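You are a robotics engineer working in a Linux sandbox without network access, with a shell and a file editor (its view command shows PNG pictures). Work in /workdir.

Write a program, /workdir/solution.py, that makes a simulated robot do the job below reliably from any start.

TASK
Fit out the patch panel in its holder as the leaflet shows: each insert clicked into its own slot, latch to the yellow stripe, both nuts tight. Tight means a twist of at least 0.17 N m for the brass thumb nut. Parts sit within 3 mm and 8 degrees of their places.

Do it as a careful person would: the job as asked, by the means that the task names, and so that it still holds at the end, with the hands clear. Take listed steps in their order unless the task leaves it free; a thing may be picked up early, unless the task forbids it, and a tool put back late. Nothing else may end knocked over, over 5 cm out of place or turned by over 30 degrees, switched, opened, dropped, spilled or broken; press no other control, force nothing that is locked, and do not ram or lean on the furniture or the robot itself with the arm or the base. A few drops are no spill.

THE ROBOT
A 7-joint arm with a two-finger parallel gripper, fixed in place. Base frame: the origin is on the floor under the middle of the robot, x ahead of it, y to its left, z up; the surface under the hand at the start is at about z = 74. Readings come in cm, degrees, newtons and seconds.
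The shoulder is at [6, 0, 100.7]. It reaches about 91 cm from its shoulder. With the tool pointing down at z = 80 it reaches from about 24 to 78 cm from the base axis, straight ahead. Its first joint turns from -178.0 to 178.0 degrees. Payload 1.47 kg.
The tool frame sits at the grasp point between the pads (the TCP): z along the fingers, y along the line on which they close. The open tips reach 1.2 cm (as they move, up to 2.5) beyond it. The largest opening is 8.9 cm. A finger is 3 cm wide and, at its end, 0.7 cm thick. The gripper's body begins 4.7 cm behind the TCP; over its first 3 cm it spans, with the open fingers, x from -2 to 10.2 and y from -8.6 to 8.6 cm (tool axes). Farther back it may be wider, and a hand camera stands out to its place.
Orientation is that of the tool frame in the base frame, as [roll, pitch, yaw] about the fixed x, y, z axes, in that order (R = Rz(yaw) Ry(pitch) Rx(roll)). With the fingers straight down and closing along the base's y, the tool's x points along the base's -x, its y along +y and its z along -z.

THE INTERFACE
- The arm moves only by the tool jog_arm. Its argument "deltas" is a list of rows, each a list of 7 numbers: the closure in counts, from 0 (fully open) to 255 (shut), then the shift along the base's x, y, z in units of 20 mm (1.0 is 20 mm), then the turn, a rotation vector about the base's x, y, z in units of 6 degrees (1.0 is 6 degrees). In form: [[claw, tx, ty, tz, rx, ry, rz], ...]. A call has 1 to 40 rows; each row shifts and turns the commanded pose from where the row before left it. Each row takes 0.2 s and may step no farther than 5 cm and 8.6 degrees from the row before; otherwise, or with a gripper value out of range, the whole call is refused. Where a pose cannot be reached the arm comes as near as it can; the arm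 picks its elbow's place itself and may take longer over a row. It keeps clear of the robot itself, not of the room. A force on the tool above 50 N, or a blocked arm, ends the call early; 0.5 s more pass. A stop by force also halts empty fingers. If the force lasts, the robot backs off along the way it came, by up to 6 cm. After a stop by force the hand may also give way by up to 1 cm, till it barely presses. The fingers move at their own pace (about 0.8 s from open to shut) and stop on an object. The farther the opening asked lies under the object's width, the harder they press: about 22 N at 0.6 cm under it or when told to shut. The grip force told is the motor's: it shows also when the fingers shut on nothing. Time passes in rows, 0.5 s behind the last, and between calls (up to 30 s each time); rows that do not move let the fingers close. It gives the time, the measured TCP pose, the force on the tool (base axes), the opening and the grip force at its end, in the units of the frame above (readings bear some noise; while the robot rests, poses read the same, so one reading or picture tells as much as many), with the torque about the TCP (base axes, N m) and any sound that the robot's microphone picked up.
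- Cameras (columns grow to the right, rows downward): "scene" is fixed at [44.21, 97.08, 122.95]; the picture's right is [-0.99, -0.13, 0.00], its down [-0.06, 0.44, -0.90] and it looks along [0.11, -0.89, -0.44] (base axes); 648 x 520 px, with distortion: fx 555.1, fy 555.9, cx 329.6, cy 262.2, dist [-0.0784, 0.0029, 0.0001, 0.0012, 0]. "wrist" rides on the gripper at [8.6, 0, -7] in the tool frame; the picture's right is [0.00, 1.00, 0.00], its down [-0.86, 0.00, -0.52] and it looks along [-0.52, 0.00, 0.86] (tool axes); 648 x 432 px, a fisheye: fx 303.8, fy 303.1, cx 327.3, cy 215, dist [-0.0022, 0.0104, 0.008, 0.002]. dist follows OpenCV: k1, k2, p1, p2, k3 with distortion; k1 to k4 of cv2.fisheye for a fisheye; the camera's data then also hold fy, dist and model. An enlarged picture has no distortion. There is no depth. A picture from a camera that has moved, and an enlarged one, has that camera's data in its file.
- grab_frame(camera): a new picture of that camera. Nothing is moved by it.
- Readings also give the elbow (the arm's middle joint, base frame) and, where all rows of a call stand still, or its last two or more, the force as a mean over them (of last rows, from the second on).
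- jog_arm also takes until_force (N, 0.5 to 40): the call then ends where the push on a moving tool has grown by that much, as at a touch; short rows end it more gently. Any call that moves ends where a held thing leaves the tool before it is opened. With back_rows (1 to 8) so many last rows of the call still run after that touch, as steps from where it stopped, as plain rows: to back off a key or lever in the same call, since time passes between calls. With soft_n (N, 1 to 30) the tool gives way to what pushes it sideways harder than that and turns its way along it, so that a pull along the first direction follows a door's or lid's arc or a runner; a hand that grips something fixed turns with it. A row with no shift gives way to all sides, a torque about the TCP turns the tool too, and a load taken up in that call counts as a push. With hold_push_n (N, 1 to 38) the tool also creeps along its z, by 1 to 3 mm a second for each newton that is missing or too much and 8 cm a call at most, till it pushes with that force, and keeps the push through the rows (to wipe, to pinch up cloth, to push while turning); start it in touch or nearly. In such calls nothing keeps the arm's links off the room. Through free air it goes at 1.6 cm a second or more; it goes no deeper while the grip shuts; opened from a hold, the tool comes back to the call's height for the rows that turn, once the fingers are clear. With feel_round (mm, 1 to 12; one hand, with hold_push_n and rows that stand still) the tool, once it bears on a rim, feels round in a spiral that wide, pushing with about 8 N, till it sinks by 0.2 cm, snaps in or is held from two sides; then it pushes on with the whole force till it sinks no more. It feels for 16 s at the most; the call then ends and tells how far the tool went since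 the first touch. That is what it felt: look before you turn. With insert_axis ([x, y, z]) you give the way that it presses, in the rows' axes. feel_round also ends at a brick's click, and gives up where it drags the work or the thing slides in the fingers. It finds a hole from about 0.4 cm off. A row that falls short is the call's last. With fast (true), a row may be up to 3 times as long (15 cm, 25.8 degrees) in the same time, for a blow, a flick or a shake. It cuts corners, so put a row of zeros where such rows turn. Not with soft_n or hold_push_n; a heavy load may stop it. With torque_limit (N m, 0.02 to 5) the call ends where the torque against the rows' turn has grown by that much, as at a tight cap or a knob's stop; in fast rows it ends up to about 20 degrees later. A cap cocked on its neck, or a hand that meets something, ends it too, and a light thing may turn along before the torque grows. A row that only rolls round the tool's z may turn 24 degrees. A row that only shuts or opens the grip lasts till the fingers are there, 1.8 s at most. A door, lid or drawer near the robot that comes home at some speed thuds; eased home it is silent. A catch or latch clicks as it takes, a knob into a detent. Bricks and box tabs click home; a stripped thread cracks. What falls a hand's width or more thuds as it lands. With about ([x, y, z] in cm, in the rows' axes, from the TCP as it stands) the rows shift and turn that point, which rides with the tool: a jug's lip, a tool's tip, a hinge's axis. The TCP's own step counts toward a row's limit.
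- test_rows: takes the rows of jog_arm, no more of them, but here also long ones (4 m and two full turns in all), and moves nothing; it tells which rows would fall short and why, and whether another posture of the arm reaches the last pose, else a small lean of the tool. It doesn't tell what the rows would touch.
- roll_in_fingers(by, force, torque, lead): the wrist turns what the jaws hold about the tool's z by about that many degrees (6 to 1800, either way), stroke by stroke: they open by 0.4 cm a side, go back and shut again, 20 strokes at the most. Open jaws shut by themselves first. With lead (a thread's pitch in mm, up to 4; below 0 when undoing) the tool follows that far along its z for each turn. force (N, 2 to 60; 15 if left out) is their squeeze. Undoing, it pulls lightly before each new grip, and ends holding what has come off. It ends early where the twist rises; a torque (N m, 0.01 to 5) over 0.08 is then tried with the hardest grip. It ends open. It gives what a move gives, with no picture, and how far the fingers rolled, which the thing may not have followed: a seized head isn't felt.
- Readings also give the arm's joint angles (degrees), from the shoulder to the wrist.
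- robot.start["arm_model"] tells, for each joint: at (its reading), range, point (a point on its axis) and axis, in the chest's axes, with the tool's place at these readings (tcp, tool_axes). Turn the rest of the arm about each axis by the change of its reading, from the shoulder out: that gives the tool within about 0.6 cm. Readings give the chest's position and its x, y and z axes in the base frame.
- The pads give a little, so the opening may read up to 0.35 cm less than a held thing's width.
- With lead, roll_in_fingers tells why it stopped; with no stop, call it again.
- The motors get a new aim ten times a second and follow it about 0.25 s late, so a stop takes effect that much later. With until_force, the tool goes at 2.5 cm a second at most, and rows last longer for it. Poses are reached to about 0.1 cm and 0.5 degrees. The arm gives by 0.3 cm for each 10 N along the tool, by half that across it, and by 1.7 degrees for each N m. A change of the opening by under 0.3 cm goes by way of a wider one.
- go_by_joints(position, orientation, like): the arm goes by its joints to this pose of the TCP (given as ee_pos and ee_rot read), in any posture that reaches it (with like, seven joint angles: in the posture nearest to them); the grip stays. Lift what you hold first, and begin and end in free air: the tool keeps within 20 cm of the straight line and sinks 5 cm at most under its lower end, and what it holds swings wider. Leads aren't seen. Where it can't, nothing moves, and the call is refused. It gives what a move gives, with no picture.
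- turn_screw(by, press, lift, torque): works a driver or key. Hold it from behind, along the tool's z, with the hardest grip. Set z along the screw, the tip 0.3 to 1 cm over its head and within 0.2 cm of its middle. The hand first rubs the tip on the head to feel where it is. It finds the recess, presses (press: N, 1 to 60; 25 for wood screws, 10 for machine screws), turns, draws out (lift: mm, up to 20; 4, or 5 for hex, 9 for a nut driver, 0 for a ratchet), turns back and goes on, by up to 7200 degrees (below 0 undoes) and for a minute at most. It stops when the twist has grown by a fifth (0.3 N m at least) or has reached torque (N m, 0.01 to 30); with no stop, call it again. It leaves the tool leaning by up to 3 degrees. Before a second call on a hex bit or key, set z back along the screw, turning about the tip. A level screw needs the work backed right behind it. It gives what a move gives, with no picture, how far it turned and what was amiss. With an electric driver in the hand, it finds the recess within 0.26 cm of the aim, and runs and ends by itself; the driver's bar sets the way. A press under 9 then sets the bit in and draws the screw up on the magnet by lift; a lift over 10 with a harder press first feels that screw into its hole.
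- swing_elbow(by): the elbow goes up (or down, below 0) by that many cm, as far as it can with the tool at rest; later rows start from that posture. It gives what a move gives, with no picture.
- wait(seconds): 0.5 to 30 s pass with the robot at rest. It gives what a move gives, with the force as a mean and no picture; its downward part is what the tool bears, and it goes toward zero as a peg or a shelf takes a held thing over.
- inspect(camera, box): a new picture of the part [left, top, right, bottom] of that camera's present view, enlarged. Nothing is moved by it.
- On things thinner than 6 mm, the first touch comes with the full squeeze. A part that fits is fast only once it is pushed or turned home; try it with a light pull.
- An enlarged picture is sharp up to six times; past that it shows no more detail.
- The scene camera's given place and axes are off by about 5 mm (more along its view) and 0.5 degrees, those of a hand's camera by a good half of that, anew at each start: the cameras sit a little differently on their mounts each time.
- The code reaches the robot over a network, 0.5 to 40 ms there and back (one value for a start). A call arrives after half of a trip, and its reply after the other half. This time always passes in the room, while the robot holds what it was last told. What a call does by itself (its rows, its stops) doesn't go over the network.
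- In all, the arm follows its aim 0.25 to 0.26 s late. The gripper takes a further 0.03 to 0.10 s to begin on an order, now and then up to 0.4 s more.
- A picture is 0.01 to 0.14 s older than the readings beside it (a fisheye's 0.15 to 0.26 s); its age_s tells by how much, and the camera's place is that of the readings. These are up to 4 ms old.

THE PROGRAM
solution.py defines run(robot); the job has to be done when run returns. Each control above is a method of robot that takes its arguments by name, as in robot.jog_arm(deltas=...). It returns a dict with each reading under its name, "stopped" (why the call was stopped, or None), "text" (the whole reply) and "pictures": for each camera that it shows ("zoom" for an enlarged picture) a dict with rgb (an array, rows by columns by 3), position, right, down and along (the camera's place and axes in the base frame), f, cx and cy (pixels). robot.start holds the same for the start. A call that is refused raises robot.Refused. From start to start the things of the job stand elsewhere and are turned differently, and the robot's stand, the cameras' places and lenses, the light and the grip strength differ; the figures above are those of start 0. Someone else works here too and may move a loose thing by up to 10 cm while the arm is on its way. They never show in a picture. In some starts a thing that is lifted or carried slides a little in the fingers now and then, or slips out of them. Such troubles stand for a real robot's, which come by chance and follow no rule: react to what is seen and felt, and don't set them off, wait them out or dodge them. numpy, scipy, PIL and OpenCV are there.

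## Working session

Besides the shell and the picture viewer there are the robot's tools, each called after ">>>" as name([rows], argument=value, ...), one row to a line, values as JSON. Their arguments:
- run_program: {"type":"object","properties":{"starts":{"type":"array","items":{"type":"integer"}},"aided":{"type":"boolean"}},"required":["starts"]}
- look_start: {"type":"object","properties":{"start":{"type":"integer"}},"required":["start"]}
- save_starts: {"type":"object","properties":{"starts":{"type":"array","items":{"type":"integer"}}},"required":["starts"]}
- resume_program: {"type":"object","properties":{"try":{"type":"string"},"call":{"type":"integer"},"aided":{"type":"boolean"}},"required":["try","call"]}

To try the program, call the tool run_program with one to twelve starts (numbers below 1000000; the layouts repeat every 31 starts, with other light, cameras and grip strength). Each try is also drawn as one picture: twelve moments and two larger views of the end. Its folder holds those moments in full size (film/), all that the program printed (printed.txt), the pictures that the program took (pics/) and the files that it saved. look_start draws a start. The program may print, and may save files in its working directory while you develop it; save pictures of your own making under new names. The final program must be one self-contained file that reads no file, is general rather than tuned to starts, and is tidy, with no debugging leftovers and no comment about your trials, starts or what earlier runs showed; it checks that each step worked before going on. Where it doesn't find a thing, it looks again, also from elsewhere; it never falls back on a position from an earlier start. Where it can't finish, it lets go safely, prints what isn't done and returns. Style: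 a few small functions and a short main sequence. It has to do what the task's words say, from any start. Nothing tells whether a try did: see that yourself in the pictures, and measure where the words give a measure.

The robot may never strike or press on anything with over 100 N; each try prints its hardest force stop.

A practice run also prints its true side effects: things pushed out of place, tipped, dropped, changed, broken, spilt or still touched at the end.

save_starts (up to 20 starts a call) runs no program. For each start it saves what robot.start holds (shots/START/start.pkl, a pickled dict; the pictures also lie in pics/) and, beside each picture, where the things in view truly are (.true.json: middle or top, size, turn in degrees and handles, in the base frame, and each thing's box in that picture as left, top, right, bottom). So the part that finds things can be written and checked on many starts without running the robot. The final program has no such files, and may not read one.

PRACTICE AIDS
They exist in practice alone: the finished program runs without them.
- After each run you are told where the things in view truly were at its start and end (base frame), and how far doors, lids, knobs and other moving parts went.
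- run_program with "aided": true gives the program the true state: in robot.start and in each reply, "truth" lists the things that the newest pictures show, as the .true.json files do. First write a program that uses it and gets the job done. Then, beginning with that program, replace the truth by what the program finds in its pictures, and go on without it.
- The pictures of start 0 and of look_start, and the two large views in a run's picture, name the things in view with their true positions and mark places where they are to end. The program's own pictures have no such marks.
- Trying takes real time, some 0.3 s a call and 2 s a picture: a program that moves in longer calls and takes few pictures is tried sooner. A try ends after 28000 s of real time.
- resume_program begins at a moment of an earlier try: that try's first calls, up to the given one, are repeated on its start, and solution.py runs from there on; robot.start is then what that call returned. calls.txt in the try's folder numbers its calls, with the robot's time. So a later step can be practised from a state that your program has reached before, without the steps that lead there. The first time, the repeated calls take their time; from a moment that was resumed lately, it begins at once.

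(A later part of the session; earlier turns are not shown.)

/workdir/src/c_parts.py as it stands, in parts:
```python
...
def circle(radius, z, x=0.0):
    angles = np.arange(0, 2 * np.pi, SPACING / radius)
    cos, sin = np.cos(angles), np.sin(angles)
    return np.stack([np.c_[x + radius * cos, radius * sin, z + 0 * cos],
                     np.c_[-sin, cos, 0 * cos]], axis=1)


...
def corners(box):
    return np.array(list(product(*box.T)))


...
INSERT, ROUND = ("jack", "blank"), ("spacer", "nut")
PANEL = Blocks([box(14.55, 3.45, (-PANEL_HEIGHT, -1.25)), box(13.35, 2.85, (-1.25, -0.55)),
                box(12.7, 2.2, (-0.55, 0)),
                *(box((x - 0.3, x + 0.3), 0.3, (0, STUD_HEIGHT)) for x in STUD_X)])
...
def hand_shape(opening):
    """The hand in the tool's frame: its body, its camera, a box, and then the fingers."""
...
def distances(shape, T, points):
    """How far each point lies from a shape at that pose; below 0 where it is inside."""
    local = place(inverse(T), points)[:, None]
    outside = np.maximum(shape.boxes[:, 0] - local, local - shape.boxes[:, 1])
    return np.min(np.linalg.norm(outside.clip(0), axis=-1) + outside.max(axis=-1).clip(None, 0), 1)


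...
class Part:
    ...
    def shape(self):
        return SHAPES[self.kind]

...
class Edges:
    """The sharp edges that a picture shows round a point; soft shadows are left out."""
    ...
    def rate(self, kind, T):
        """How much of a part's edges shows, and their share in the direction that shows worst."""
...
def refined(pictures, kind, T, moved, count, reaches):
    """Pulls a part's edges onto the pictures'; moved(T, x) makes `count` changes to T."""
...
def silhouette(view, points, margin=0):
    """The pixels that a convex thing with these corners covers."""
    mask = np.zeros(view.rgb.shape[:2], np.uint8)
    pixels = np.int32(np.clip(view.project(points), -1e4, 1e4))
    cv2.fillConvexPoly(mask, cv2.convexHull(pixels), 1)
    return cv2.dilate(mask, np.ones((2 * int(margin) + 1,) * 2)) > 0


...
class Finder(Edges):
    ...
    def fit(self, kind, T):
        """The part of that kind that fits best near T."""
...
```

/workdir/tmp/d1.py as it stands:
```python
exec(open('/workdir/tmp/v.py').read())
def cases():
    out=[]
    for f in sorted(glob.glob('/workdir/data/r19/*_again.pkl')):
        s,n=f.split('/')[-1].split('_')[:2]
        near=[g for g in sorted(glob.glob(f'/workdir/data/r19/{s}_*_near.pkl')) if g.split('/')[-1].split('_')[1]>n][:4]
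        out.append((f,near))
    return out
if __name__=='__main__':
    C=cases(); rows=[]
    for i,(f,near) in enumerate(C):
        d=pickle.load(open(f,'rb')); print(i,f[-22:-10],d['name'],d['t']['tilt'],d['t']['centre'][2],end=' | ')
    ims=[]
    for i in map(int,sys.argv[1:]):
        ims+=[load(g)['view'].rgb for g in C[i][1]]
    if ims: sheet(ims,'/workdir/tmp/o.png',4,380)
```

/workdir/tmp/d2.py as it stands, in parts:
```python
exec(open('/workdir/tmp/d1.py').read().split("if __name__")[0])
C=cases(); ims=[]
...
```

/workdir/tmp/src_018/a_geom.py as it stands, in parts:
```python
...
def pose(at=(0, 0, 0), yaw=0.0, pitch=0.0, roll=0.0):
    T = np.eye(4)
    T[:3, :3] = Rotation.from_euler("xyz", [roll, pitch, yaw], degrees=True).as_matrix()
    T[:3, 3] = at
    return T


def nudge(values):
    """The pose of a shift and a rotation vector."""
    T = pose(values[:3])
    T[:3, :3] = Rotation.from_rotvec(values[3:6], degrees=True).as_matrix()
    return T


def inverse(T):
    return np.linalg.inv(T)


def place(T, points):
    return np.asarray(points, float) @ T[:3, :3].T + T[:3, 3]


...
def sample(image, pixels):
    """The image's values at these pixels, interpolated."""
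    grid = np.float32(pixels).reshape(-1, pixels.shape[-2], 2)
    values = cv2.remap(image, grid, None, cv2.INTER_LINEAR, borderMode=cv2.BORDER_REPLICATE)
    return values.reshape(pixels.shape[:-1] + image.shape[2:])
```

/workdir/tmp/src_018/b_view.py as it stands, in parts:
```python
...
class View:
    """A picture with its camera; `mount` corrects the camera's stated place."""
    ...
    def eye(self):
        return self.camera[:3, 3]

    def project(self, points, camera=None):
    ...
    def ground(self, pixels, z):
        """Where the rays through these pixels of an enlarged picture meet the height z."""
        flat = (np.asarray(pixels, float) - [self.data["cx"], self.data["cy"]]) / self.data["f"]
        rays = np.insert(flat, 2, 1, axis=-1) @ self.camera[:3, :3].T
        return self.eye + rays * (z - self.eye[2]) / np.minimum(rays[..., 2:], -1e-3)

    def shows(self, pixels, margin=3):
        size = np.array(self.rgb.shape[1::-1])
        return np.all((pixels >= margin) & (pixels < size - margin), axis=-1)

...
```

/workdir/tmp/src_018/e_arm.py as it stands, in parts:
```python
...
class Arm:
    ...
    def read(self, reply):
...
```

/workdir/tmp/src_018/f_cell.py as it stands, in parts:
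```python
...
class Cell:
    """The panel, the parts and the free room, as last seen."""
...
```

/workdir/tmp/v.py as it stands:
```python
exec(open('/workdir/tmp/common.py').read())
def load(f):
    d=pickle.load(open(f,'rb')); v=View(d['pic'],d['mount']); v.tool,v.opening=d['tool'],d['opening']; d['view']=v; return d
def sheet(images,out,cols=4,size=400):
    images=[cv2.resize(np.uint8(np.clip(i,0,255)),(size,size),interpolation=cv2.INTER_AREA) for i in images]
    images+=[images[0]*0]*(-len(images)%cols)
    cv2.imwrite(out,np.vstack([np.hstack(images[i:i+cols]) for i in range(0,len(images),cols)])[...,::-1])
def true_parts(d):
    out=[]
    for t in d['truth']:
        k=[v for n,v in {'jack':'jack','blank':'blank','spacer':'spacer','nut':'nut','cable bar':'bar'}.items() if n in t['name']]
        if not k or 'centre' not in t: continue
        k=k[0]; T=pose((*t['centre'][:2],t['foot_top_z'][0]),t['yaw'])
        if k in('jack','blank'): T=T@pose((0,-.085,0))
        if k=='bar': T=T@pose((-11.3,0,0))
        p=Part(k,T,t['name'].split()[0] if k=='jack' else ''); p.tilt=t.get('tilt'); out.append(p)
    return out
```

```bash
cd /workdir && cat > src/i_lost.py <<'E'
# ---------------------------------------------------------------- parts that have fallen

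def attitudes(kind):
    """Orientations that cover all the ways in which that kind of part can lie."""
    if kind == "bar":
        return [pose(yaw=yaw, pitch=pitch, roll=roll) for yaw, pitch, roll
                in product(range(0, 360, 8), (-20, -10, 0, 10, 20), (0, 45, 90, 135))]
    count, spins = (400, [0]) if kind in ROUND else (170, range(0, 180, 15))
    tilts = np.degrees(np.arccos(np.linspace(-1, 1, count)))
    return [pose(yaw=137.5 * k, pitch=tilt) @ pose(yaw=spin)
            for k, tilt in enumerate(tilts) for spin in spins]


def tumbled(T, x):
    """T shifted and turned in its own axes (x[3:] in tens of degrees)."""
    return T @ nudge(x * (1, 1, 1, 10, 10, 10))


def clearance(cell, points):
    """How far each point lies from the table and from the known things on it."""
    things = [(PANEL, cell.panel)] + [(p.shape, p.pose) for p in cell.loose + cell.fitted]
    return np.min([distances(*thing, points) for thing in things] + [points[:, 2] - cell.table], 0)


def fit_freely(cell, pictures, kind, spots):
    """The pose, of any tilt, near one of the spots at which a part fits all pictures best."""
    cube = 0.2 * np.array(list(product(range(-6, 7), range(-6, 7), range(-5, 6))))
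    middle = (0, 0, 0.5) if kind == "bar" else Part(kind, np.eye(4)).middle
    found = []
    for spot in spots:
        offsets = cube[abs(clearance(cell, spot + cube) - 1.2) < 0.75]
        for turn in attitudes(kind) if len(offsets) > 100 else ():
            T = pose(spot) @ turn @ pose(np.negative(middle))
            scores = sum(edges.scores(kind, T, offsets) for edges in pictures)
            found.append((scores.max(), pose(offsets[scores.argmax()]) @ T))
    fits = []
    for _, T in sorted(found, key=lambda fit: -fit[0])[:40]:
        T = refined(pictures, kind, T, tumbled, 6, (0.25, 0.2, 0.15, 0.1, 0.07))
        weights, matches = np.transpose([edges.rate(kind, T) for edges in pictures])
        part = Part(kind, T, match=np.median(matches), weight=weights.sum())
        part.sunk = clearance(cell, place(T, part.shape.dots)).min(); part.first=_; part.matches=matches
        fits.append(part)
    return fits
E
cat > tmp/d3.py <<'E'
exec(open('/workdir/tmp/d1.py').read().split("if __name__")[0])
class FakeArm: pass
def cell_of(d):
    c=Cell(FakeArm(),d['panel']); c.table_tint=d['tint']
    c.fitted=[Part(*p) for p in d['fitted']]; c.loose=[Part(*p) for p in d['loose']]
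    return c
def masked(c,v):
    things=[place(v.tool,corners(b)) for b in hand_shape(v.opening).boxes[3:]]+[p.hull for p in c.fitted+c.loose]
    return things
if __name__=='__main__':
  C=cases(); res={}
  for i in range(int(sys.argv[1]),len(C),2):
    f,near=C[i]; ds=[load(g) for g in near]; d=ds[0]; c=cell_of(d); t=d['t']; kind=d['name'].split()[-1]
    at=np.array(t['centre'])
    if kind=='bar': continue
    rng=np.random.default_rng(i); spot=at+rng.uniform(-.6,.6,3)
    t0=time.time()
    pics=[]
    for e in ds:
        v=e['view']; things=[place(v.tool,corners(b)) for b in hand_shape(v.opening).boxes[3:]]+[p.hull for p in c.fitted+c.loose if p.kind!='bar' or kind!='nut']
        pics.append(Edges(v,spot,np.any([silhouette(v,p,3) for p in things],axis=0)))
    fits=fit_freely(c,pics,kind,[spot])
    if not fits: print(i,d['name'],'none'); continue
    b=max(fits,key=lambda p:p.weight)
    print(i,d['name'],'tilt',t['tilt'],'->',round(b.tilt),'err',(b.middle-at).round(2),'w %.0f m %.2f'%(b.weight,b.match),b.matches.round(2),'sunk %.2f'%b.sunk,'rank',fits.index(b),'other %.0f'%max([p.weight for p in fits if p.pose[:3,2]@b.pose[:3,2]<.9]+[0]),'t %.0f'%(time.time()-t0),flush=True)
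    res[i]=b.pose
  pickle.dump(res,open(f'tmp/free{sys.argv[1]}.pkl','wb'))
E
export OMP_NUM_THREADS=1; (python tmp/d3.py 0 > tmp/d3_0.txt 2>&1 &) ; timeout 570 python tmp/d3.py 1 > tmp/d3_1.txt 2>&1; sleep 5; cat tmp/d3_?.txt | sort -n
```

```text
0 blue jack tilt 90 -> 88 err [-0.1  -0.02  0.07] w 393 m 0.56 [0.41 0.62 0.68 0.51] sunk -0.07 rank 7 other 194 t 54
1 orange jack tilt 0 -> 0 err [-0.01 -0.05  0.07] w 354 m 0.57 [0.6  0.55 0.65 0.51] sunk 0.01 rank 1 other 174 t 73
2 blank tilt 116 -> 116 err [-0.07  0.    0.16] w 306 m 0.59 [0.57 0.71 0.57 0.6 ] sunk -0.01 rank 4 other 148 t 40
3 blank tilt 117 -> 118 err [-0.08 -0.04  0.01] w 173 m 0.55 [0.59 0.58 0.51 0.39] sunk -0.24 rank 0 other 89 t 44
4 spacer tilt 90 -> 90 err [-0.05  0.03  0.04] w 240 m 0.62 [0.62 0.6  0.62 0.74] sunk -0.06 rank 37 other 240 t 13
5 spacer tilt 0 -> 180 err [-0.09  0.01 -0.03] w 142 m 0.64 [0.72 0.71 0.55 0.56] sunk -0.04 rank 2 other 141 t 11
7 nut tilt 180 -> 172 err [-0.   -0.06 -0.02] w 289 m 0.68 [0.53 0.77 0.66 0.69] sunk -0.34 rank 4 other 159 t 9
8 red jack tilt 90 -> 90 err [-0.03  0.    0.22] w 344 m 0.53 [0.57 0.65 0.5  0.34] sunk 0.15 rank 0 other 187 t 57
9 blue jack tilt 90 -> 90 err [-0.05 -0.06  0.05] w 401 m 0.49 [0.5  0.47 0.48 0.55] sunk -0.03 rank 6 other 262 t 56
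10 orange jack tilt 90 -> 90 err [-0.02 -0.03  0.06] w 409 m 0.55 [0.56 0.55 0.5  0.57] sunk -0.04 rank 7 other 228 t 55
11 green jack tilt 90 -> 89 err [-0.06 -0.06  0.05] w 232 m 0.52 [0.52 0.57 0.52 0.51] sunk -0.68 rank 9 other 129 t 53
12 spacer tilt 0 -> 0 err [-0.05  0.01 -0.  ] w 150 m 0.61 [0.71 0.63 0.55 0.58] sunk -0.03 rank 0 other 150 t 12
13 spacer tilt 0 -> 78 err [0.07 0.95 0.07] w 55 m 0.23 [0.21 0.06 0.25 0.25] sunk 0.08 rank 0 other 50 t 11
15 nut tilt 40 -> 43 err [-0.06  0.02  0.07] w 204 m 0.83 [0.86 0.86 0.8  0.32] sunk -0.01 rank 14 other 155 t 12
16 nut tilt 0 -> 3 err [-0.06 -0.08  0.02] w 269 m 0.80 [0.8 0.8 0.8 0.7] sunk -0.04 rank 8 other 218 t 13
17 blank tilt 0 -> 0 err [0.03 0.   0.1 ] w 314 m 0.58 [0.57 0.57 0.6  0.58] sunk -0.04 rank 3 other 141 t 33
18 blank tilt 35 -> 34 err [ 0.06 -0.06  0.05] w 139 m 0.53 [0.52 0.65 0.54 0.53] sunk -0.27 rank 5 other 97 t 31
19 spacer tilt 0 -> 80 err [ 1.1   0.08 -0.46] w 57 m 0.28 [0.12 0.22 0.34 0.45] sunk -0.07 rank 13 other 55 t 12
20 spacer tilt 90 -> 90 err [ 0.04 -0.01  0.12] w 258 m 0.66 [0.64 0.67 0.65 0.68] sunk -0.07 rank 14 other 257 t 10
22 nut tilt 0 -> 1 err [-0.03  0.04  0.07] w 290 m 0.81 [0.8  0.82 0.79 0.81] sunk -0.03 rank 4 other 247 t 12
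23 nut tilt 180 -> 178 err [ 0.05 -0.03 -0.  ] w 353 m 0.76 [0.76 0.76 0.77 0.71] sunk -0.13 rank 10 other 220 t 12
24 blank tilt 116 -> 114 err [-0.09  0.07  0.22] w 284 m 0.51 [0.48 0.71 0.54 0.45] sunk -0.06 rank 34 other 164 t 41
25 blank tilt 109 -> 110 err [-0.12 -0.02  0.03] w -14 m 0.25 [0.   0.   0.5  0.53] sunk -0.05 rank 0 other 0 t 36
26 spacer tilt 0 -> 179 err [-0.01 -0.01  0.09] w 123 m 0.65 [0.72 0.72 0.58 0.4 ] sunk -0.03 rank 10 other 122 t 16
27 spacer tilt 90 -> 87 err [-0.11 -0.06  0.16] w 224 m 0.61 [0.55 0.53 0.67 0.79] sunk -0.14 rank 33 other 220 t 10
29 nut tilt 0 -> 2 err [ 0.01 -0.07  0.15] w 269 m 0.81 [0.8  0.81 0.82 0.81] sunk 0.02 rank 5 other 232 t 15
30 nut tilt 40 -> 42 err [ 0.01 -0.01  0.18] w 262 m 0.76 [0.82 0.6  0.71 0.85] sunk 0.01 rank 3 other 190 t 13
31 red jack tilt 90 -> 89 err [-0.06 -0.04  0.04] w 358 m 0.53 [0.72 0.5  0.57 0.49] sunk -0.05 rank 1 other 235 t 58
32 yellow jack tilt 90 -> 91 err [-0.03 -0.02  0.02] w 373 m 0.59 [0.52 0.65 0.6  0.58] sunk -0.05 rank 4 other 198 t 62
33 green jack tilt 90 -> 88 err [0.01 0.01 0.05] w 390 m 0.58 [0.62 0.57 0.59 0.56] sunk -0.05 rank 1 other 174 t 60
34 blank tilt 180 -> 179 err [ 0.   -0.02  0.01] w 247 m 0.53 [0.53 0.54 0.5  0.61] sunk -0.06 rank 10 other 140 t 45
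35 blank tilt 0 -> 1 err [ 0.01 -0.02  0.04] w 317 m 0.59 [0.55 0.67 0.58 0.59] sunk -0.03 rank 2 other 192 t 42
36 nut tilt 0 -> 3 err [-0.03 -0.06 -0.  ] w 274 m 0.81 [0.83 0.8  0.81 0.81] sunk -0.04 rank 1 other 226 t 11
37 nut tilt 0 -> 104 err [ 1.42  1.82 -2.11] w 20 m 0.05 [0.   0.18 0.   0.11] sunk -0.13 rank 10 other 10 t 15
38 green jack tilt 61 -> 81 err [1.1  0.7  0.14] w 103 m 0.13 [0.1  0.15 0.18 0.11] sunk -0.46 rank 9 other 81 t 64
```

```bash
cd /workdir && export OMP_NUM_THREADS=1; sed -i 's/for i in range(int(sys.argv\[1\]),len(C),2):/for i in (range(int(sys.argv[1]),len(C),2) if len(sys.argv)==2 else map(int,sys.argv[1:])):/' tmp/d3.py; (python tmp/d3.py 39 > tmp/d3_1.txt 2>&1 &); sleep 575; cat tmp/d3_?.txt | sort -n | awk '$1>37'
```

```text
38 green jack tilt 61 -> 81 err [1.1  0.7  0.14] w 103 m 0.13 [0.1  0.15 0.18 0.11] sunk -0.46 rank 9 other 81 t 64
39 blank tilt 23 -> 24 err [ 1.03 -0.19 -0.21] w 111 m 0.14 [0.05 0.15 0.3  0.12] sunk -0.34 rank 7 other 109 t 37
40 blank tilt 14 -> 58 err [ 1.04 -0.01 -0.16] w 166 m 0.20 [0.   0.16 0.31 0.24] sunk -0.34 rank 35 other 130 t 46
41 nut tilt 40 -> 42 err [0.01 0.05 0.06] w 235 m 0.71 [0.65 0.81 0.75 0.66] sunk -0.03 rank 28 other 154 t 14
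42 nut tilt 0 -> 1 err [-0.04  0.02  0.06] w 253 m 0.81 [0.8  0.83 0.77 0.84] sunk -0.00 rank 7 other 202 t 15
43 red jack tilt 180 -> 180 err [0.03 0.04 0.08] w 406 m 0.57 [0.7  0.55 0.6  0.54] sunk -0.03 rank 1 other 223 t 63
44 blue jack tilt 64 -> 63 err [ 0.03 -0.01  0.1 ] w 273 m 0.47 [0.49 0.45 0.39 0.65] sunk 0.02 rank 0 other 102 t 69
45 blank tilt 107 -> 105 err [ 0.02 -0.03 -0.02] w 182 m 0.51 [0.5  0.51 0.59 0.47] sunk -0.04 rank 0 other 129 t 47
46 nut tilt 90 -> 123 err [ 1.6  -1.64 -1.49] w 30 m 0.15 [0.   0.34 0.3  0.  ] sunk 0.10 rank 2 other 21 t 16
47 nut tilt 40 -> 41 err [0.07 0.02 0.03] w 264 m 0.78 [0.7  0.8  0.85 0.76] sunk -0.05 rank 13 other 190 t 14
48 yellow jack tilt 90 -> 88 err [0.   0.03 0.07] w 400 m 0.56 [0.65 0.48 0.54 0.58] sunk -0.06 rank 0 other 193 t 56
49 orange jack tilt 90 -> 91 err [0.02 0.05 0.08] w 380 m 0.55 [0.59 0.67 0.49 0.5 ] sunk -0.05 rank 11 other 237 t 54
50 blank tilt 97 -> 97 err [-0.16 -0.11  0.05] w 298 m 0.59 [0.71 0.66 0.53 0.44] sunk -0.04 rank 12 other 107 t 41
51 blank tilt 90 -> 89 err [-0.05  0.06  0.05] w 298 m 0.57 [0.49 0.5  0.69 0.64] sunk -0.05 rank 11 other 112 t 37
52 nut tilt 0 -> 22 err [ 0.27 -0.1  -0.31] w 76 m 0.53 [0.5  0.47 0.6  0.57] sunk -0.53 rank 1 other 48 t 12
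53 nut tilt 0 -> 2 err [-0.01  0.07  0.06] w 237 m 0.78 [0.78 0.78 0.75 0.8 ] sunk -0.00 rank 26 other 205 t 14
54 yellow jack tilt 90 -> 90 err [ 0.02 -0.04  0.07] w 392 m 0.52 [0.56 0.43 0.51 0.53] sunk -0.06 rank 0 other 278 t 55
55 white jack tilt 90 -> 90 err [ 0.  -0.   0.1] w 310 m 0.52 [0.54 0.55 0.41 0.5 ] sunk -0.05 rank 1 other 117 t 60
56 blank tilt 116 -> 115 err [ 0.11 -0.01  0.21] w 300 m 0.61 [0.58 0.72 0.64 0.48] sunk -0.04 rank 37 other 97 t 47
57 nut tilt 40 -> 42 err [0.   0.03 0.11] w 307 m 0.82 [0.86 0.74 0.79 0.86] sunk -0.03 rank 0 other 236 t 15
58 nut tilt 180 -> 179 err [-0.    0.04  0.01] w 376 m 0.78 [0.76 0.81 0.81 0.76] sunk -0.11 rank 3 other 248 t 15
59 red jack tilt 0 -> 0 err [0.03 0.04 0.08] w 373 m 0.59 [0.53 0.59 0.59 0.65] sunk -0.04 rank 1 other 143 t 61
60 white jack tilt 90 -> 90 err [-0.12 -0.05  0.06] w 390 m 0.54 [0.64 0.6  0.47 0.31] sunk -0.09 rank 27 other 195 t 55
61 blank tilt 90 -> 90 err [-0.02  0.02  0.06] w 320 m 0.58 [0.59 0.57 0.59 0.54] sunk -0.07 rank 8 other 109 t 46
62 blank tilt 90 -> 90 err [0.05 0.05 0.08] w 280 m 0.56 [0.6  0.55 0.58 0.53] sunk -0.05 rank 16 other 104 t 48
63 nut tilt 0 -> 78 err [ 1.36  1.09 -1.29] w 50 m 0.12 [0.   0.29 0.22 0.01] sunk -0.03 rank 5 other 38 t 16
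64 nut tilt 90 -> 90 err [0.02 0.03 0.03] w 238 m 0.67 [0.79 0.59 0.58 0.75] sunk -0.03 rank 10 other 156 t 12
65 blue jack tilt 14 -> 4 err [ 0.7   0.33 -0.57] w 157 m 0.22 [0.25 0.2  0.5  0.13] sunk -0.29 rank 14 other 125 t 67
66 blank tilt 95 -> 95 err [-0.03  0.04  0.06] w 339 m 0.58 [0.54 0.61 0.5  0.62] sunk -0.07 rank 24 other 102 t 34
68 nut tilt 180 -> 179 err [-0.    0.03  0.01] w 385 m 0.79 [0.76 0.83 0.78 0.8 ] sunk -0.09 rank 5 other 0 t 16
70 orange jack tilt 0 -> 0 err [-0.    0.02  0.12] w 178 m 0.62 [0.62 0.62 0.56 0.63] sunk 0.07 rank 6 other 108 t 63
72 spacer tilt 90 -> 90 err [-0.04 -0.03  0.14] w 257 m 0.71 [0.74 0.69 0.72 0.68] sunk -0.03 rank 27 other 256 t 11
74 nut tilt 0 -> 2 err [-0.01  0.01  0.11] w 269 m 0.82 [0.82 0.8  0.82 0.81] sunk -0.01 rank 22 other 230 t 14
```

```bash
cd /workdir && cat > tmp/d4.py <<'E'
exec(open('/workdir/tmp/d3.py').read().split("if __name__")[0])
C=cases(); ims=[]
for i in map(int,sys.argv[1:]):
    for g in C[i][1]:
        d=load(g); c=cell_of(d); v=d['view']; m=np.any([silhouette(v,p,3) for p in masked(c,v)],axis=0)
        im=v.rgb.copy(); im[m]=im[m]*.5+(60,0,60); x,y=np.int32(v.project(np.array(d['t']['centre'])))
        cv2.circle(im,(x,y),4,(0,255,255),-1); ims.append(im[max(y-150,0):y+150,max(x-150,0):x+150])
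    print(i,clearance(c,np.array([d['t']['centre']])),[(p.name,place(inverse(c.panel),p.middle).round(1)) for p in c.loose+c.fitted if np.linalg.norm(p.middle-d['t']['centre'])<4])
sheet(ims,'tmp/o.png',4,300)
E
python tmp/d4.py 38 39 40 65
```

```text
Traceback (most recent call last):
  File "/workdir/tmp/d4.py", line 1, in <module>
    exec(open('/workdir/tmp/d3.py').read().split("if __name__")[0])
    ~~~~^^^^^^^^^^^^^^^^^^^^^^^^^^^^^^^^^^^^^^^^^^^^^^^^^^^^^^^^^^^
  File "<string>", line 1
    exec(open('/workdir/tmp/d1.py').read().split("
                                                 ^
SyntaxError: unterminated string literal (detected at line 1)
```

View /workdir/tmp/o.png

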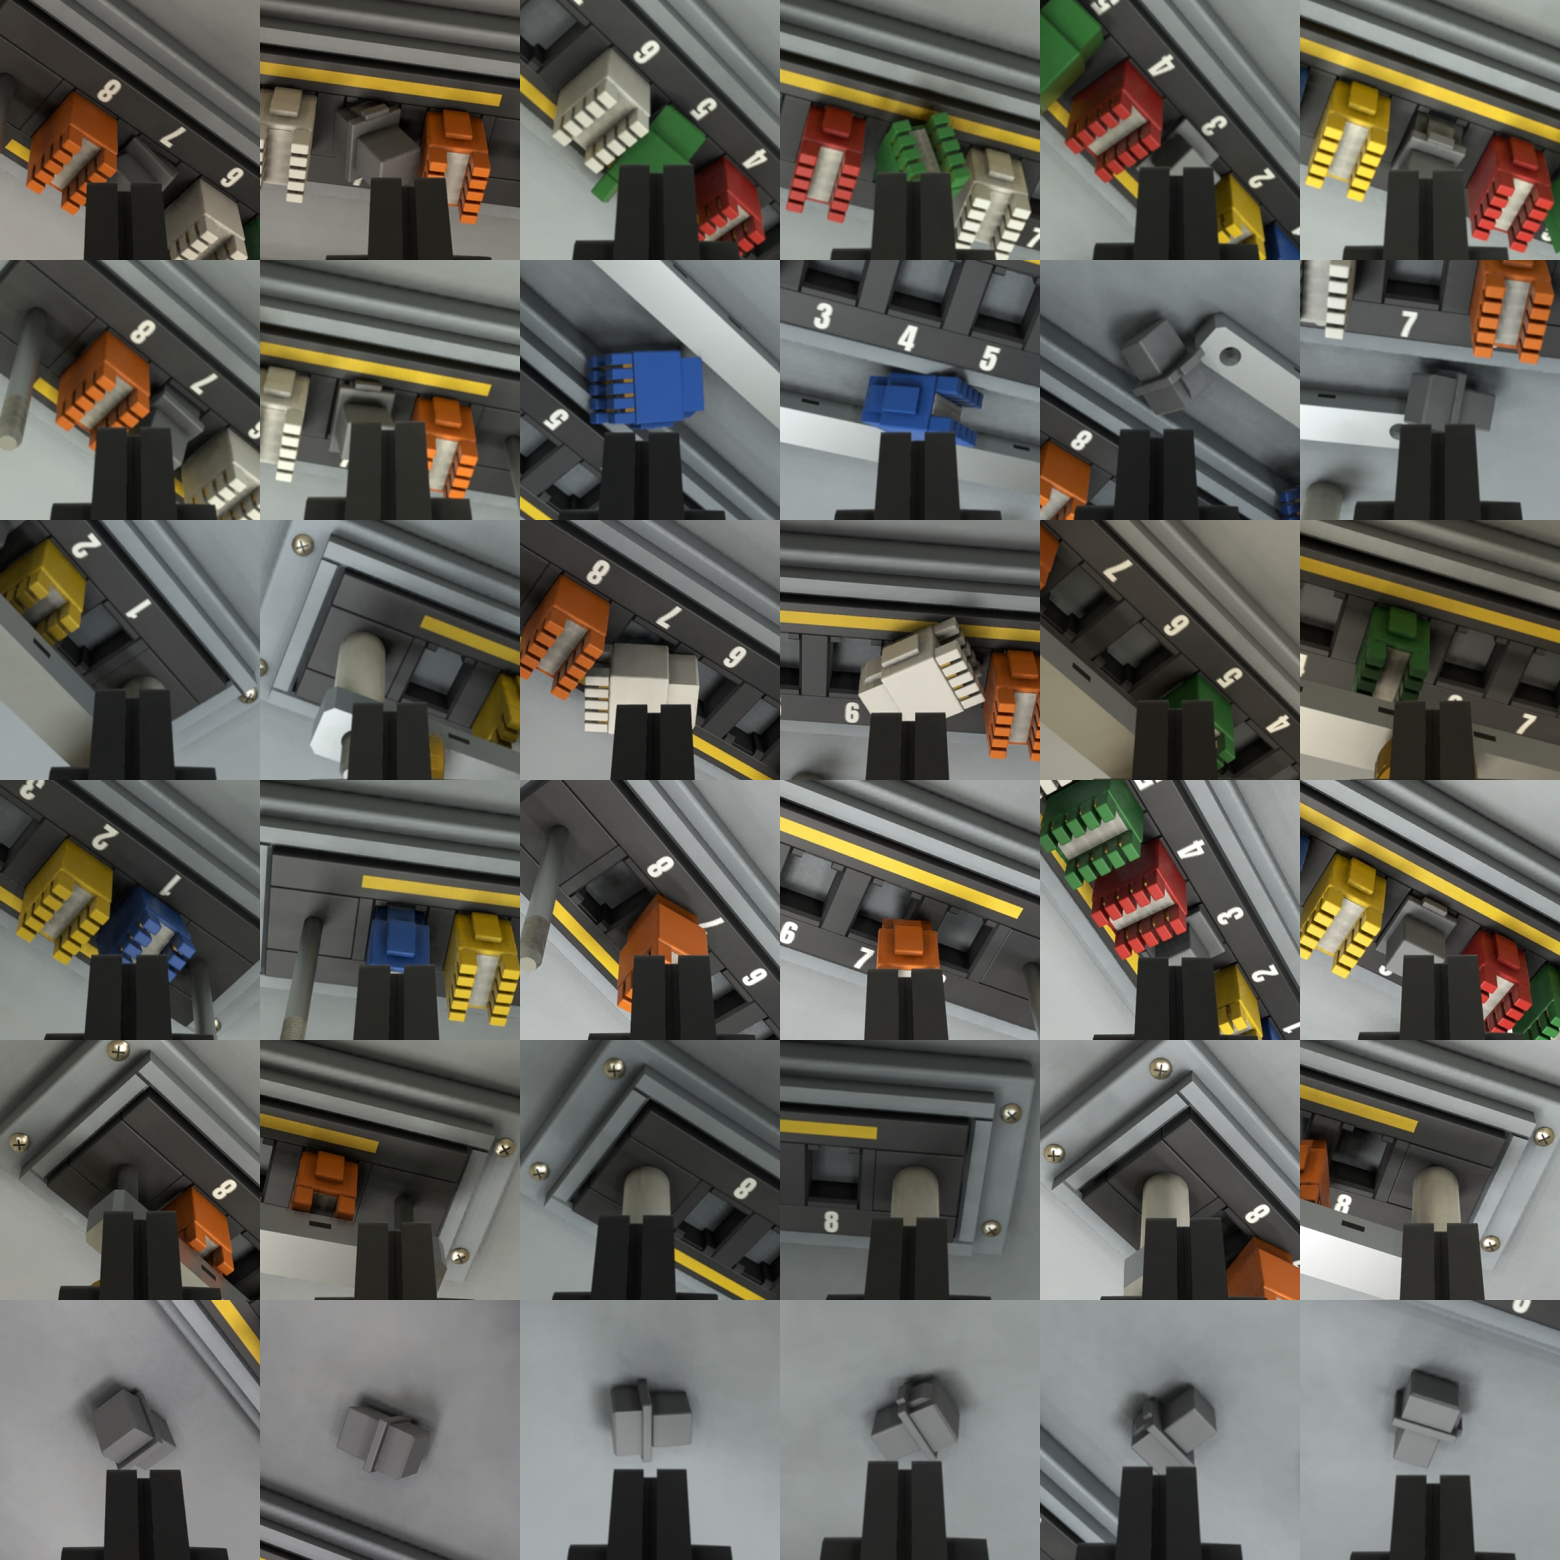

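```bash
cd /workdir && python - <<'E'
a=open('tmp/d1.py').read().split("if __name__")[0]; b=open('tmp/d3.py').read().split('\n',1)[1].split("if __name__")[0]
open('tmp/dl.py','w').write(a+b)
for f in('d3','d4'):
    s=open(f'tmp/{f}.py').read().split('\n',1)[1]
    if f=='d3': s=s[s.index('if __name__'):]
    open(f'tmp/{f}.py','w').write("exec(open('/workdir/tmp/dl.py').read())\n"+s)
E
sed -i 's/4,300)/4,240)/' tmp/d4.py; python tmp/d4.py 38 39 40 65
```

```text
38 [0.95198339] [('red jack', array([-1.2,  0.1,  0.8])), ('white jack', array([3.8, 0.1, 0.8]))]
39 [0.75198339] [('red jack', array([-1.2,  0.1,  0.8])), ('yellow jack', array([-6.2,  0.1,  0.8]))]
40 [0.65198339] [('orange jack', array([8.8, 0. , 0.8])), ('white jack', array([3.8, 0.1, 0.8]))]
65 [1.01758616] [('yellow jack', array([-6.2,  0.1,  0.8]))]
```

View /workdir/tmp/o.png

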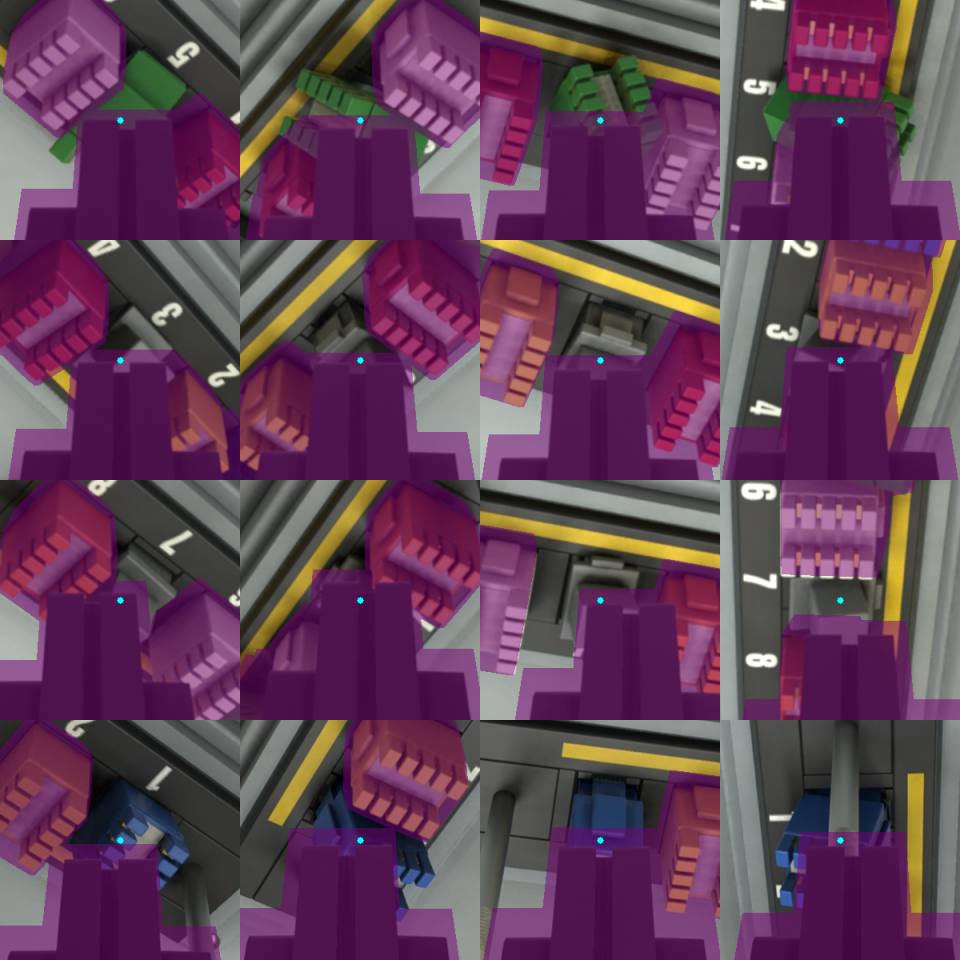

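```bash
cd /workdir && cat > tmp/d5.py <<'E'
exec(open('/workdir/tmp/dl.py').read())
def cover(v,parts,fingers=True,margin=3):
    things=[place(v.tool,corners(b)) for b in hand_shape(v.opening).boxes[3:]]+[p.hull for p in parts]
    return np.any([silhouette(v,p,margin) for p in things],axis=0)
def novelty(c,before,first,v,name):
    point=v.ground((324,324),c.table)
    new=Edges(v,point,cover(v,c.loose+c.fitted,margin=4)); old=Edges(before,point,cover(before,first,margin=4))
    pixels=before.project(v.ground(np.dstack(np.meshgrid(*map(np.arange,v.rgb.shape[1::-1]))),c.table+1))
    olds=np.stack([cv2.dilate(sample(m+.4*old.open,pixels),np.ones((3,3))) for m in old.maps])
    fresh=(new.maps+.4*new.open-1.5*olds).clip(0)*before.shows(pixels)
    fresh=np.stack([cv2.GaussianBlur(m,(0,0),.6*new.scale) for m in fresh])
    spots=np.sort(fresh,axis=0)[:9].mean(axis=0)
    return spots,new.scale
C=cases(); ims=[]
firsts={}
for i,(f,near) in enumerate(C):
    d=load(f); c=cell_of(d); s=f.split('/')[-1].split('_')[0]
    looks=sorted(glob.glob(f'data/r19/{s}_*_look.pkl')); before=load(looks[d['ref']])['view']; first=[Part(*p) for p in load(looks[6])['loose']]
    v=d['view']; spots,scale=novelty(c,before,first,v,d['name']); true=v.project(np.array(d['t']['centre']))
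    out=[]; S=spots.copy()
    for k in range(4):
        r,q=np.unravel_index(S.argmax(),S.shape); out.append((S.max(),np.linalg.norm((q,r)-true)/scale)); cv2.circle(S,(int(q),int(r)),int(2.2*scale),0,-1)
    good=out[0][1]<1.2
    print(i,d['name'],d['t']['tilt'],'' if v.shows(true) else 'OUT','ok' if good else 'BAD',' '.join('%.3f@%.1f'%o for o in out[:2 if good else 4]),end=' | ' if good else '\n')
    if not good:
        im=v.rgb.copy(); im[...,0]+=spots*1500; cv2.circle(im,np.int32(true).tolist(),30,(0,255,255),2); cv2.putText(im,str(i),(5,40),0,1.4,(255,255,0),3); ims.append(im)
sheet(ims[:20],'tmp/o.png',5,310)
E
python tmp/d5.py
```

```text
0 blue jack 90  BAD 0.387@13.7 0.035@11.6 0.022@15.8 0.012@14.2
1 orange jack 0  BAD 0.369@18.3 0.039@16.9 0.022@19.1 0.014@19.1
2 blank 116  BAD 0.362@8.2 0.060@1.1 0.038@6.0 0.019@10.3
3 blank 117  BAD 0.388@22.4 0.033@20.5 0.022@24.0 0.012@22.4
4 spacer 90  BAD 0.374@13.4 0.033@12.5 0.026@13.9 0.013@13.5
5 spacer 0  BAD 0.362@10.1 0.037@10.0 0.024@10.1 0.013@12.3
6 bar 5 OUT BAD 0.000@13.4 0.000@13.4 0.000@13.4 0.000@13.4
7 nut 180  BAD 0.000@13.6 0.000@13.6 0.000@13.6 0.000@13.6Traceback (most recent call last):
  File "/workdir/tmp/d5.py", line 19, in <module>
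    v=d['view']; spots,scale=novelty(c,before,first,v,d['name']); true=v.project(np.array(d['t']['centre']))
                             ~~~~~~~^^^^^^^^^^^^^^^^^^^^^^^^^^^^
  File "/workdir/tmp/d5.py", line 7, in novelty
    new=Edges(v,point,cover(v,c.loose+c.fitted,margin=4)); old=Edges(before,point,cover(before,first,margin=4))
                                                               ~~~~~^^^^^^^^^^^^^^^^^^^^^^^^^^^^^^^^^^^^^^^^^^^
  File "<string>", line 333, in __init__
    a = empty(shape, dtype, order, device=device)
ValueError: negative dimensions are not allowed
```

```bash
cd /workdir && ls runs/019_start167/ runs/019_start167/pics | head -50 | tr '\n' ' '; ls runs/019_start167/pics | wc -l; grep -n inspect runs/019_start167/calls.txt | head -16 | cut -c1-100; ls data/r19 | head -4; cat runs/019_start167/pics/$(ls runs/019_start167/pics | grep json | sed -n 12p) | head -c 700; grep inspect $(find runs/019_start167 -name calls.log) | head -15 | cut -c1-170
```

```text
runs/019_start167/: calls.log calls.txt film film.png log.txt pics printed.txt solution.py v0029_look.pkl v0032_look.pkl v0045_look.pkl v0051_held.pkl v0061_look.pkl v0075_look.pkl v0083_held.pkl v0093_look.pkl v0107_again.pkl v0110_near.pkl v0112_near.pkl v0114_near.pkl v0116_near.pkl v0119_look.pkl v0131_again.pkl v0134_near.pkl v0136_near.pkl v0138_near.pkl v0140_near.pkl v0143_look.pkl v0150_held.pkl v0162_look.pkl v0168_held.pkl v0178_look.pkl v0188_again.pkl v0191_near.pkl v0193_near.pkl v0195_near.pkl v0197_near.pkl v0200_look.pkl v0214_again.pkl v0217_near.pkl v0219_near.pkl v0221_near.pkl v0223_near.pkl v0226_look.pkl v0236_again.pkl v0238_near.pkl v0240_near.pkl v0242_near.pkl v0244_near.pkl 158
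3:3 11.1 s inspect
5:5 15.5 s inspect
7:7 17.9 s inspect
9:9 21.5 s inspect
11:11 24.9 s inspect
13:13 28.2 s inspect
15:15 30.8 s inspect
17:17 33.6 s inspect
19:19 38.6 s inspect
21:21 40.9 s inspect
23:23 43.3 s inspect
25:25 45.9 s inspect
27:27 48.3 s inspect
29:29 50.7 s inspect
32:32 87.2 s inspect
45:45 114.2 s inspect
s167_v0029_look.pkl
s167_v0032_look.pkl
s167_v0045_look.pkl
s167_v0051_held.pkl
{"position": [34.7, 38.33, 109.69], "right": [-0.2669, 0.9637, -0.0014], "down": [0.8241, 0.229, 0.5182], "along": [0.4997, 0.1372, -0.8553], "f": 653.1, "cx": 312.9, "cy": 483.6, "age_s": 0.216}3 11.1 inspect rows=0 {'box': [154, 46, 424, 316]} pos=None rot=None F=None Tz=None w=None J7=0  
5 15.5 inspect rows=0 {'box': [199, 57, 451, 309]} pos=None rot=None F=None Tz=None w=None J7=0  
7 17.9 inspect rows=0 {'box': [218, 104, 432, 318]} pos=None rot=None F=None Tz=None w=None J7=0  
9 21.5 inspect rows=0 {'box': [232, 89, 418, 275]} pos=None rot=None F=None Tz=None w=None J7=0  
11 24.9 inspect rows=0 {'box': [185, 70, 465, 350]} pos=None rot=None F=None Tz=None w=None J7=0  
13 28.2 inspect rows=0 {'box': [234, 90, 420, 276]} pos=None rot=None F=None Tz=None w=None J7=0  
15 30.8 inspect rows=0 {'box': [223, 103, 435, 315]} pos=None rot=None F=None Tz=None w=None J7=0  
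17 33.6 inspect rows=0 {'box': [212, 42, 442, 272]} pos=None rot=None F=None Tz=None w=None J7=0  
19 38.6 inspect rows=0 {'box': [206, 34, 454, 282]} pos=None rot=None F=None Tz=None w=None J7=0  
21 40.9 inspect rows=0 {'box': [207, 34, 455, 282]} pos=None rot=None F=None Tz=None w=None J7=0  
23 43.3 inspect rows=0 {'box': [206, 33, 454, 281]} pos=None rot=None F=None Tz=None w=None J7=0  
25 45.9 inspect rows=0 {'box': [206, 33, 454, 281]} pos=None rot=None F=None Tz=None w=None J7=0  
27 48.3 inspect rows=0 {'box': [206, 33, 454, 281]} pos=None rot=None F=None Tz=None w=None J7=0  
29 50.7 inspect rows=0 {'box': [207, 32, 455, 280]} pos=None rot=None F=None Tz=None w=None J7=0  
32 87.2 inspect rows=0 {'box': [239, 167, 425, 353]} pos=None rot=None F=None Tz=None w=None J7=0  
```

```bash
cd /workdir && ls runs/019_start167/pics | head -8 | tr '\n' ' '; cat > tmp/mkref.py <<'E'
exec(open('/workdir/tmp/dl.py').read())
from PIL import Image
for run in sorted(glob.glob('runs/019_start*')):
    s=run.split('start')[1]; looks=sorted(glob.glob(f'data/r19/s{s}_*_look.pkl')); d=load(looks[0]); n=d['n']
    ins=[int(l.split()[0]) for l in open(run+'/calls.txt') if 'inspect' in l]; k=ins.index(n)
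    js=sorted(glob.glob(run+'/pics/*zoom*.json')); js=[j for j in js if 'true' not in j]; assert len(js)==len(ins),(len(js),len(ins))
    tc=inverse(d['tool'])@d['view'].stated; refs=[]
    for j in js[k-5:k+1]:
        p=json.load(open(j)); p['rgb']=np.array(Image.open(j[:-5]+'.png').convert('RGB'))
        refs.append(dict(pic=p,mount=d['mount'],tool=View(p).stated@inverse(tc),opening=8.8))
    print(s,np.abs(refs[-1]['pic']['rgb'].astype(int)-d['pic']['rgb']).mean())
    for i,r in enumerate(refs): pickle.dump(r,open(f'data/r19/s{s}_ref{i}.pkl','wb'))
E
python tmp/mkref.py; sed -i "s#before=load(looks\[d\['ref'\]\])#before=load(f'data/r19/{s}_ref%d.pkl'%d['ref'])#; s/looks\[6\]/looks[1]/" tmp/d5.py; python tmp/d5.py
```

```text
000_scene.json 000_scene.png 000_wrist.json 000_wrist.png 004_zoom.json 004_zoom.png 007_zoom.json 007_zoom.png 167 0.0
168 0.0
170 0.0
171 0.0
172 0.0
173 0.0
175 0.0
176 0.0
177 0.0
179 0.0
181 0.0
182 0.0
0 blue jack 90  ok 0.252@1.1 0.228@1.2 | 1 orange jack 0  ok 0.340@0.6 0.112@1.6 | 2 blank 116  ok 0.330@0.1 0.093@24.0 | 3 blank 117  ok 0.087@0.5 0.087@13.6 | 4 spacer 90  BAD 0.179@1.8 0.122@1.9 0.105@27.7 0.081@16.4
5 spacer 0  ok 0.310@0.3 0.167@5.1 | 6 bar 5 OUT BAD 0.414@24.4 0.301@13.4 0.188@8.3 0.140@10.5
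7 nut 180  BAD 0.416@22.1 0.159@6.5 0.154@8.1 0.146@2.7
8 red jack 90  ok 0.285@1.0 0.180@1.3 | 9 blue jack 90  ok 0.363@0.6 0.216@1.6 | 10 orange jack 90  ok 0.317@0.9 0.287@1.4 | 11 green jack 90  BAD 0.402@3.4 0.280@1.0 0.156@4.7 0.038@3.0
12 spacer 0  ok 0.281@0.6 0.230@11.6 | 13 spacer 0  BAD 0.386@19.4 0.169@33.9 0.140@31.0 0.101@20.2
14 bar 0 OUT BAD 0.300@12.1 0.160@10.4 0.140@13.3 0.086@23.6
15 nut 40  ok 0.220@0.8 0.160@30.5 | 16 nut 0 OUT BAD 0.397@22.1 0.160@19.6 0.038@18.7 0.032@0.9
17 blank 0  BAD 0.271@15.4 0.249@0.3 0.143@25.4 0.088@16.5
18 blank 35  BAD 0.366@25.3 0.100@0.5 0.068@27.5 0.062@7.8
19 spacer 0  BAD 0.230@16.2 0.112@0.7 0.071@15.5 0.052@1.5
20 spacer 90  BAD 0.271@22.3 0.183@1.6 0.150@1.8 0.150@23.9
21 bar 0  BAD 0.370@24.5 0.264@12.6 0.250@11.8 0.199@16.9
22 nut 0  BAD 0.290@27.5 0.273@0.1 0.154@26.1 0.044@2.2
23 nut 180  ok 0.279@0.3 0.264@29.6 | 24 blank 116  ok 0.247@0.5 0.147@16.5 | 25 blank 109 OUT BAD 0.483@13.5 0.384@11.4 0.165@9.5 0.158@20.3
26 spacer 0  BAD 0.477@23.5 0.318@23.0 0.286@0.5 0.172@17.6
27 spacer 90  BAD 0.168@2.0 0.164@1.7 0.132@34.6 0.113@20.2
28 bar 0 OUT BAD 0.303@17.7 0.159@26.3 0.152@44.9 0.149@28.4
29 nut 0  ok 0.233@0.1 0.180@9.7 | 30 nut 40  BAD 0.425@30.0 0.283@29.1 0.265@0.6 0.260@31.7
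31 red jack 90  BAD 0.327@1.3 0.319@1.0 0.254@12.3 0.234@13.7
32 yellow jack 90  ok 0.313@0.6 0.303@1.6 | 33 green jack 90  BAD 0.426@16.1 0.380@18.2 0.345@1.2 0.334@1.0
34 blank 180  BAD 0.428@27.6 0.297@0.7 0.291@29.7 0.208@12.2
35 blank 0  BAD 0.355@20.0 0.344@17.4 0.323@0.5 0.256@15.7
36 nut 0  BAD 0.432@24.4 0.375@25.7 0.271@0.1 0.200@11.9
37 nut 0  BAD 0.409@16.1 0.160@15.8 0.136@0.9 0.111@30.8
38 green jack 61  BAD 0.399@20.9 0.155@20.0 0.132@1.3 0.089@0.9
39 blank 23  BAD 0.398@18.0 0.164@17.5 0.064@15.9 0.046@4.9
40 blank 14  BAD 0.396@24.9 0.158@23.8 0.091@0.5 0.080@27.1
41 nut 40  ok 0.299@0.4 0.055@1.8 | 42 nut 0  BAD 0.395@25.9 0.235@0.3 0.155@26.3 0.079@1.9
43 red jack 180  BAD 0.518@28.4 0.336@26.3 0.308@0.7 0.266@27.6
44 blue jack 64  BAD 0.180@1.4 0.150@1.4 0.100@23.8 0.048@1.6
45 blank 107  ok 0.274@0.3 0.098@29.7 | 46 nut 90  ok 0.270@1.0 0.191@16.1 | 47 nut 40  BAD 0.342@9.2 0.259@23.8 0.212@0.2 0.178@27.6
48 yellow jack 90  ok 0.380@1.0 0.207@1.2 | 49 orange jack 90  BAD 0.488@29.7 0.415@1.5 0.266@27.6 0.224@31.3
50 blank 97  ok 0.336@0.5 0.281@15.0 | 51 blank 90  BAD 0.346@30.7 0.312@0.9 0.176@32.6 0.168@1.3
52 nut 0  BAD 0.492@13.6 0.270@11.4 0.269@14.7 0.190@13.6
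53 nut 0  BAD 0.349@20.4 0.280@0.2 0.241@14.6 0.085@16.2
54 yellow jack 90  ok 0.359@1.2 0.322@1.1 | 55 white jack 90  BAD 0.133@1.6 0.131@25.1 0.128@1.2 0.114@28.6
56 blank 116  ok 0.281@0.8 0.162@1.8 | 57 nut 40  BAD 0.436@16.4 0.290@0.1 0.157@14.9 0.120@22.1
58 nut 180  ok 0.358@0.0 0.292@19.8 | 59 red jack 0  BAD 0.536@24.3 0.470@22.4 0.421@0.3 0.224@21.2
60 white jack 90  ok 0.356@1.2 0.242@1.3 | 61 blank 90  ok 0.369@0.4 0.099@1.8 | 62 blank 90  ok 0.286@0.7 0.125@1.6 | 63 nut 0  ok 0.149@1.1 0.113@19.9 | 64 nut 90  BAD 0.518@28.3 0.475@27.2 0.387@0.2 0.273@26.9
65 blue jack 14  ok 0.107@0.7 0.055@20.2 | 66 blank 95  ok 0.410@0.2 0.051@2.1 | 67 blank 97  ok 0.361@0.4 0.166@19.7 | 68 nut 180  ok 0.327@0.1 0.181@17.3 | 69 nut 180  BAD 0.281@12.4 0.276@0.2 0.117@36.2 0.105@14.0
70 orange jack 0  BAD 0.352@15.0 0.306@26.7 0.222@28.7 0.146@0.5
71 blank 0  BAD 0.456@18.3 0.359@22.9 0.305@19.6 0.061@25.0
72 spacer 90  BAD 0.384@27.6 0.349@23.5 0.223@29.0 0.184@1.7
73 bar 3 OUT BAD 0.437@22.7 0.382@46.9 0.275@23.9 0.193@8.3
74 nut 0  BAD 0.301@26.2 0.296@0.1 0.230@29.0 0.181@15.8
75 nut 180  BAD 0.561@10.9 0.333@0.2 0.323@29.3 0.277@10.0
```

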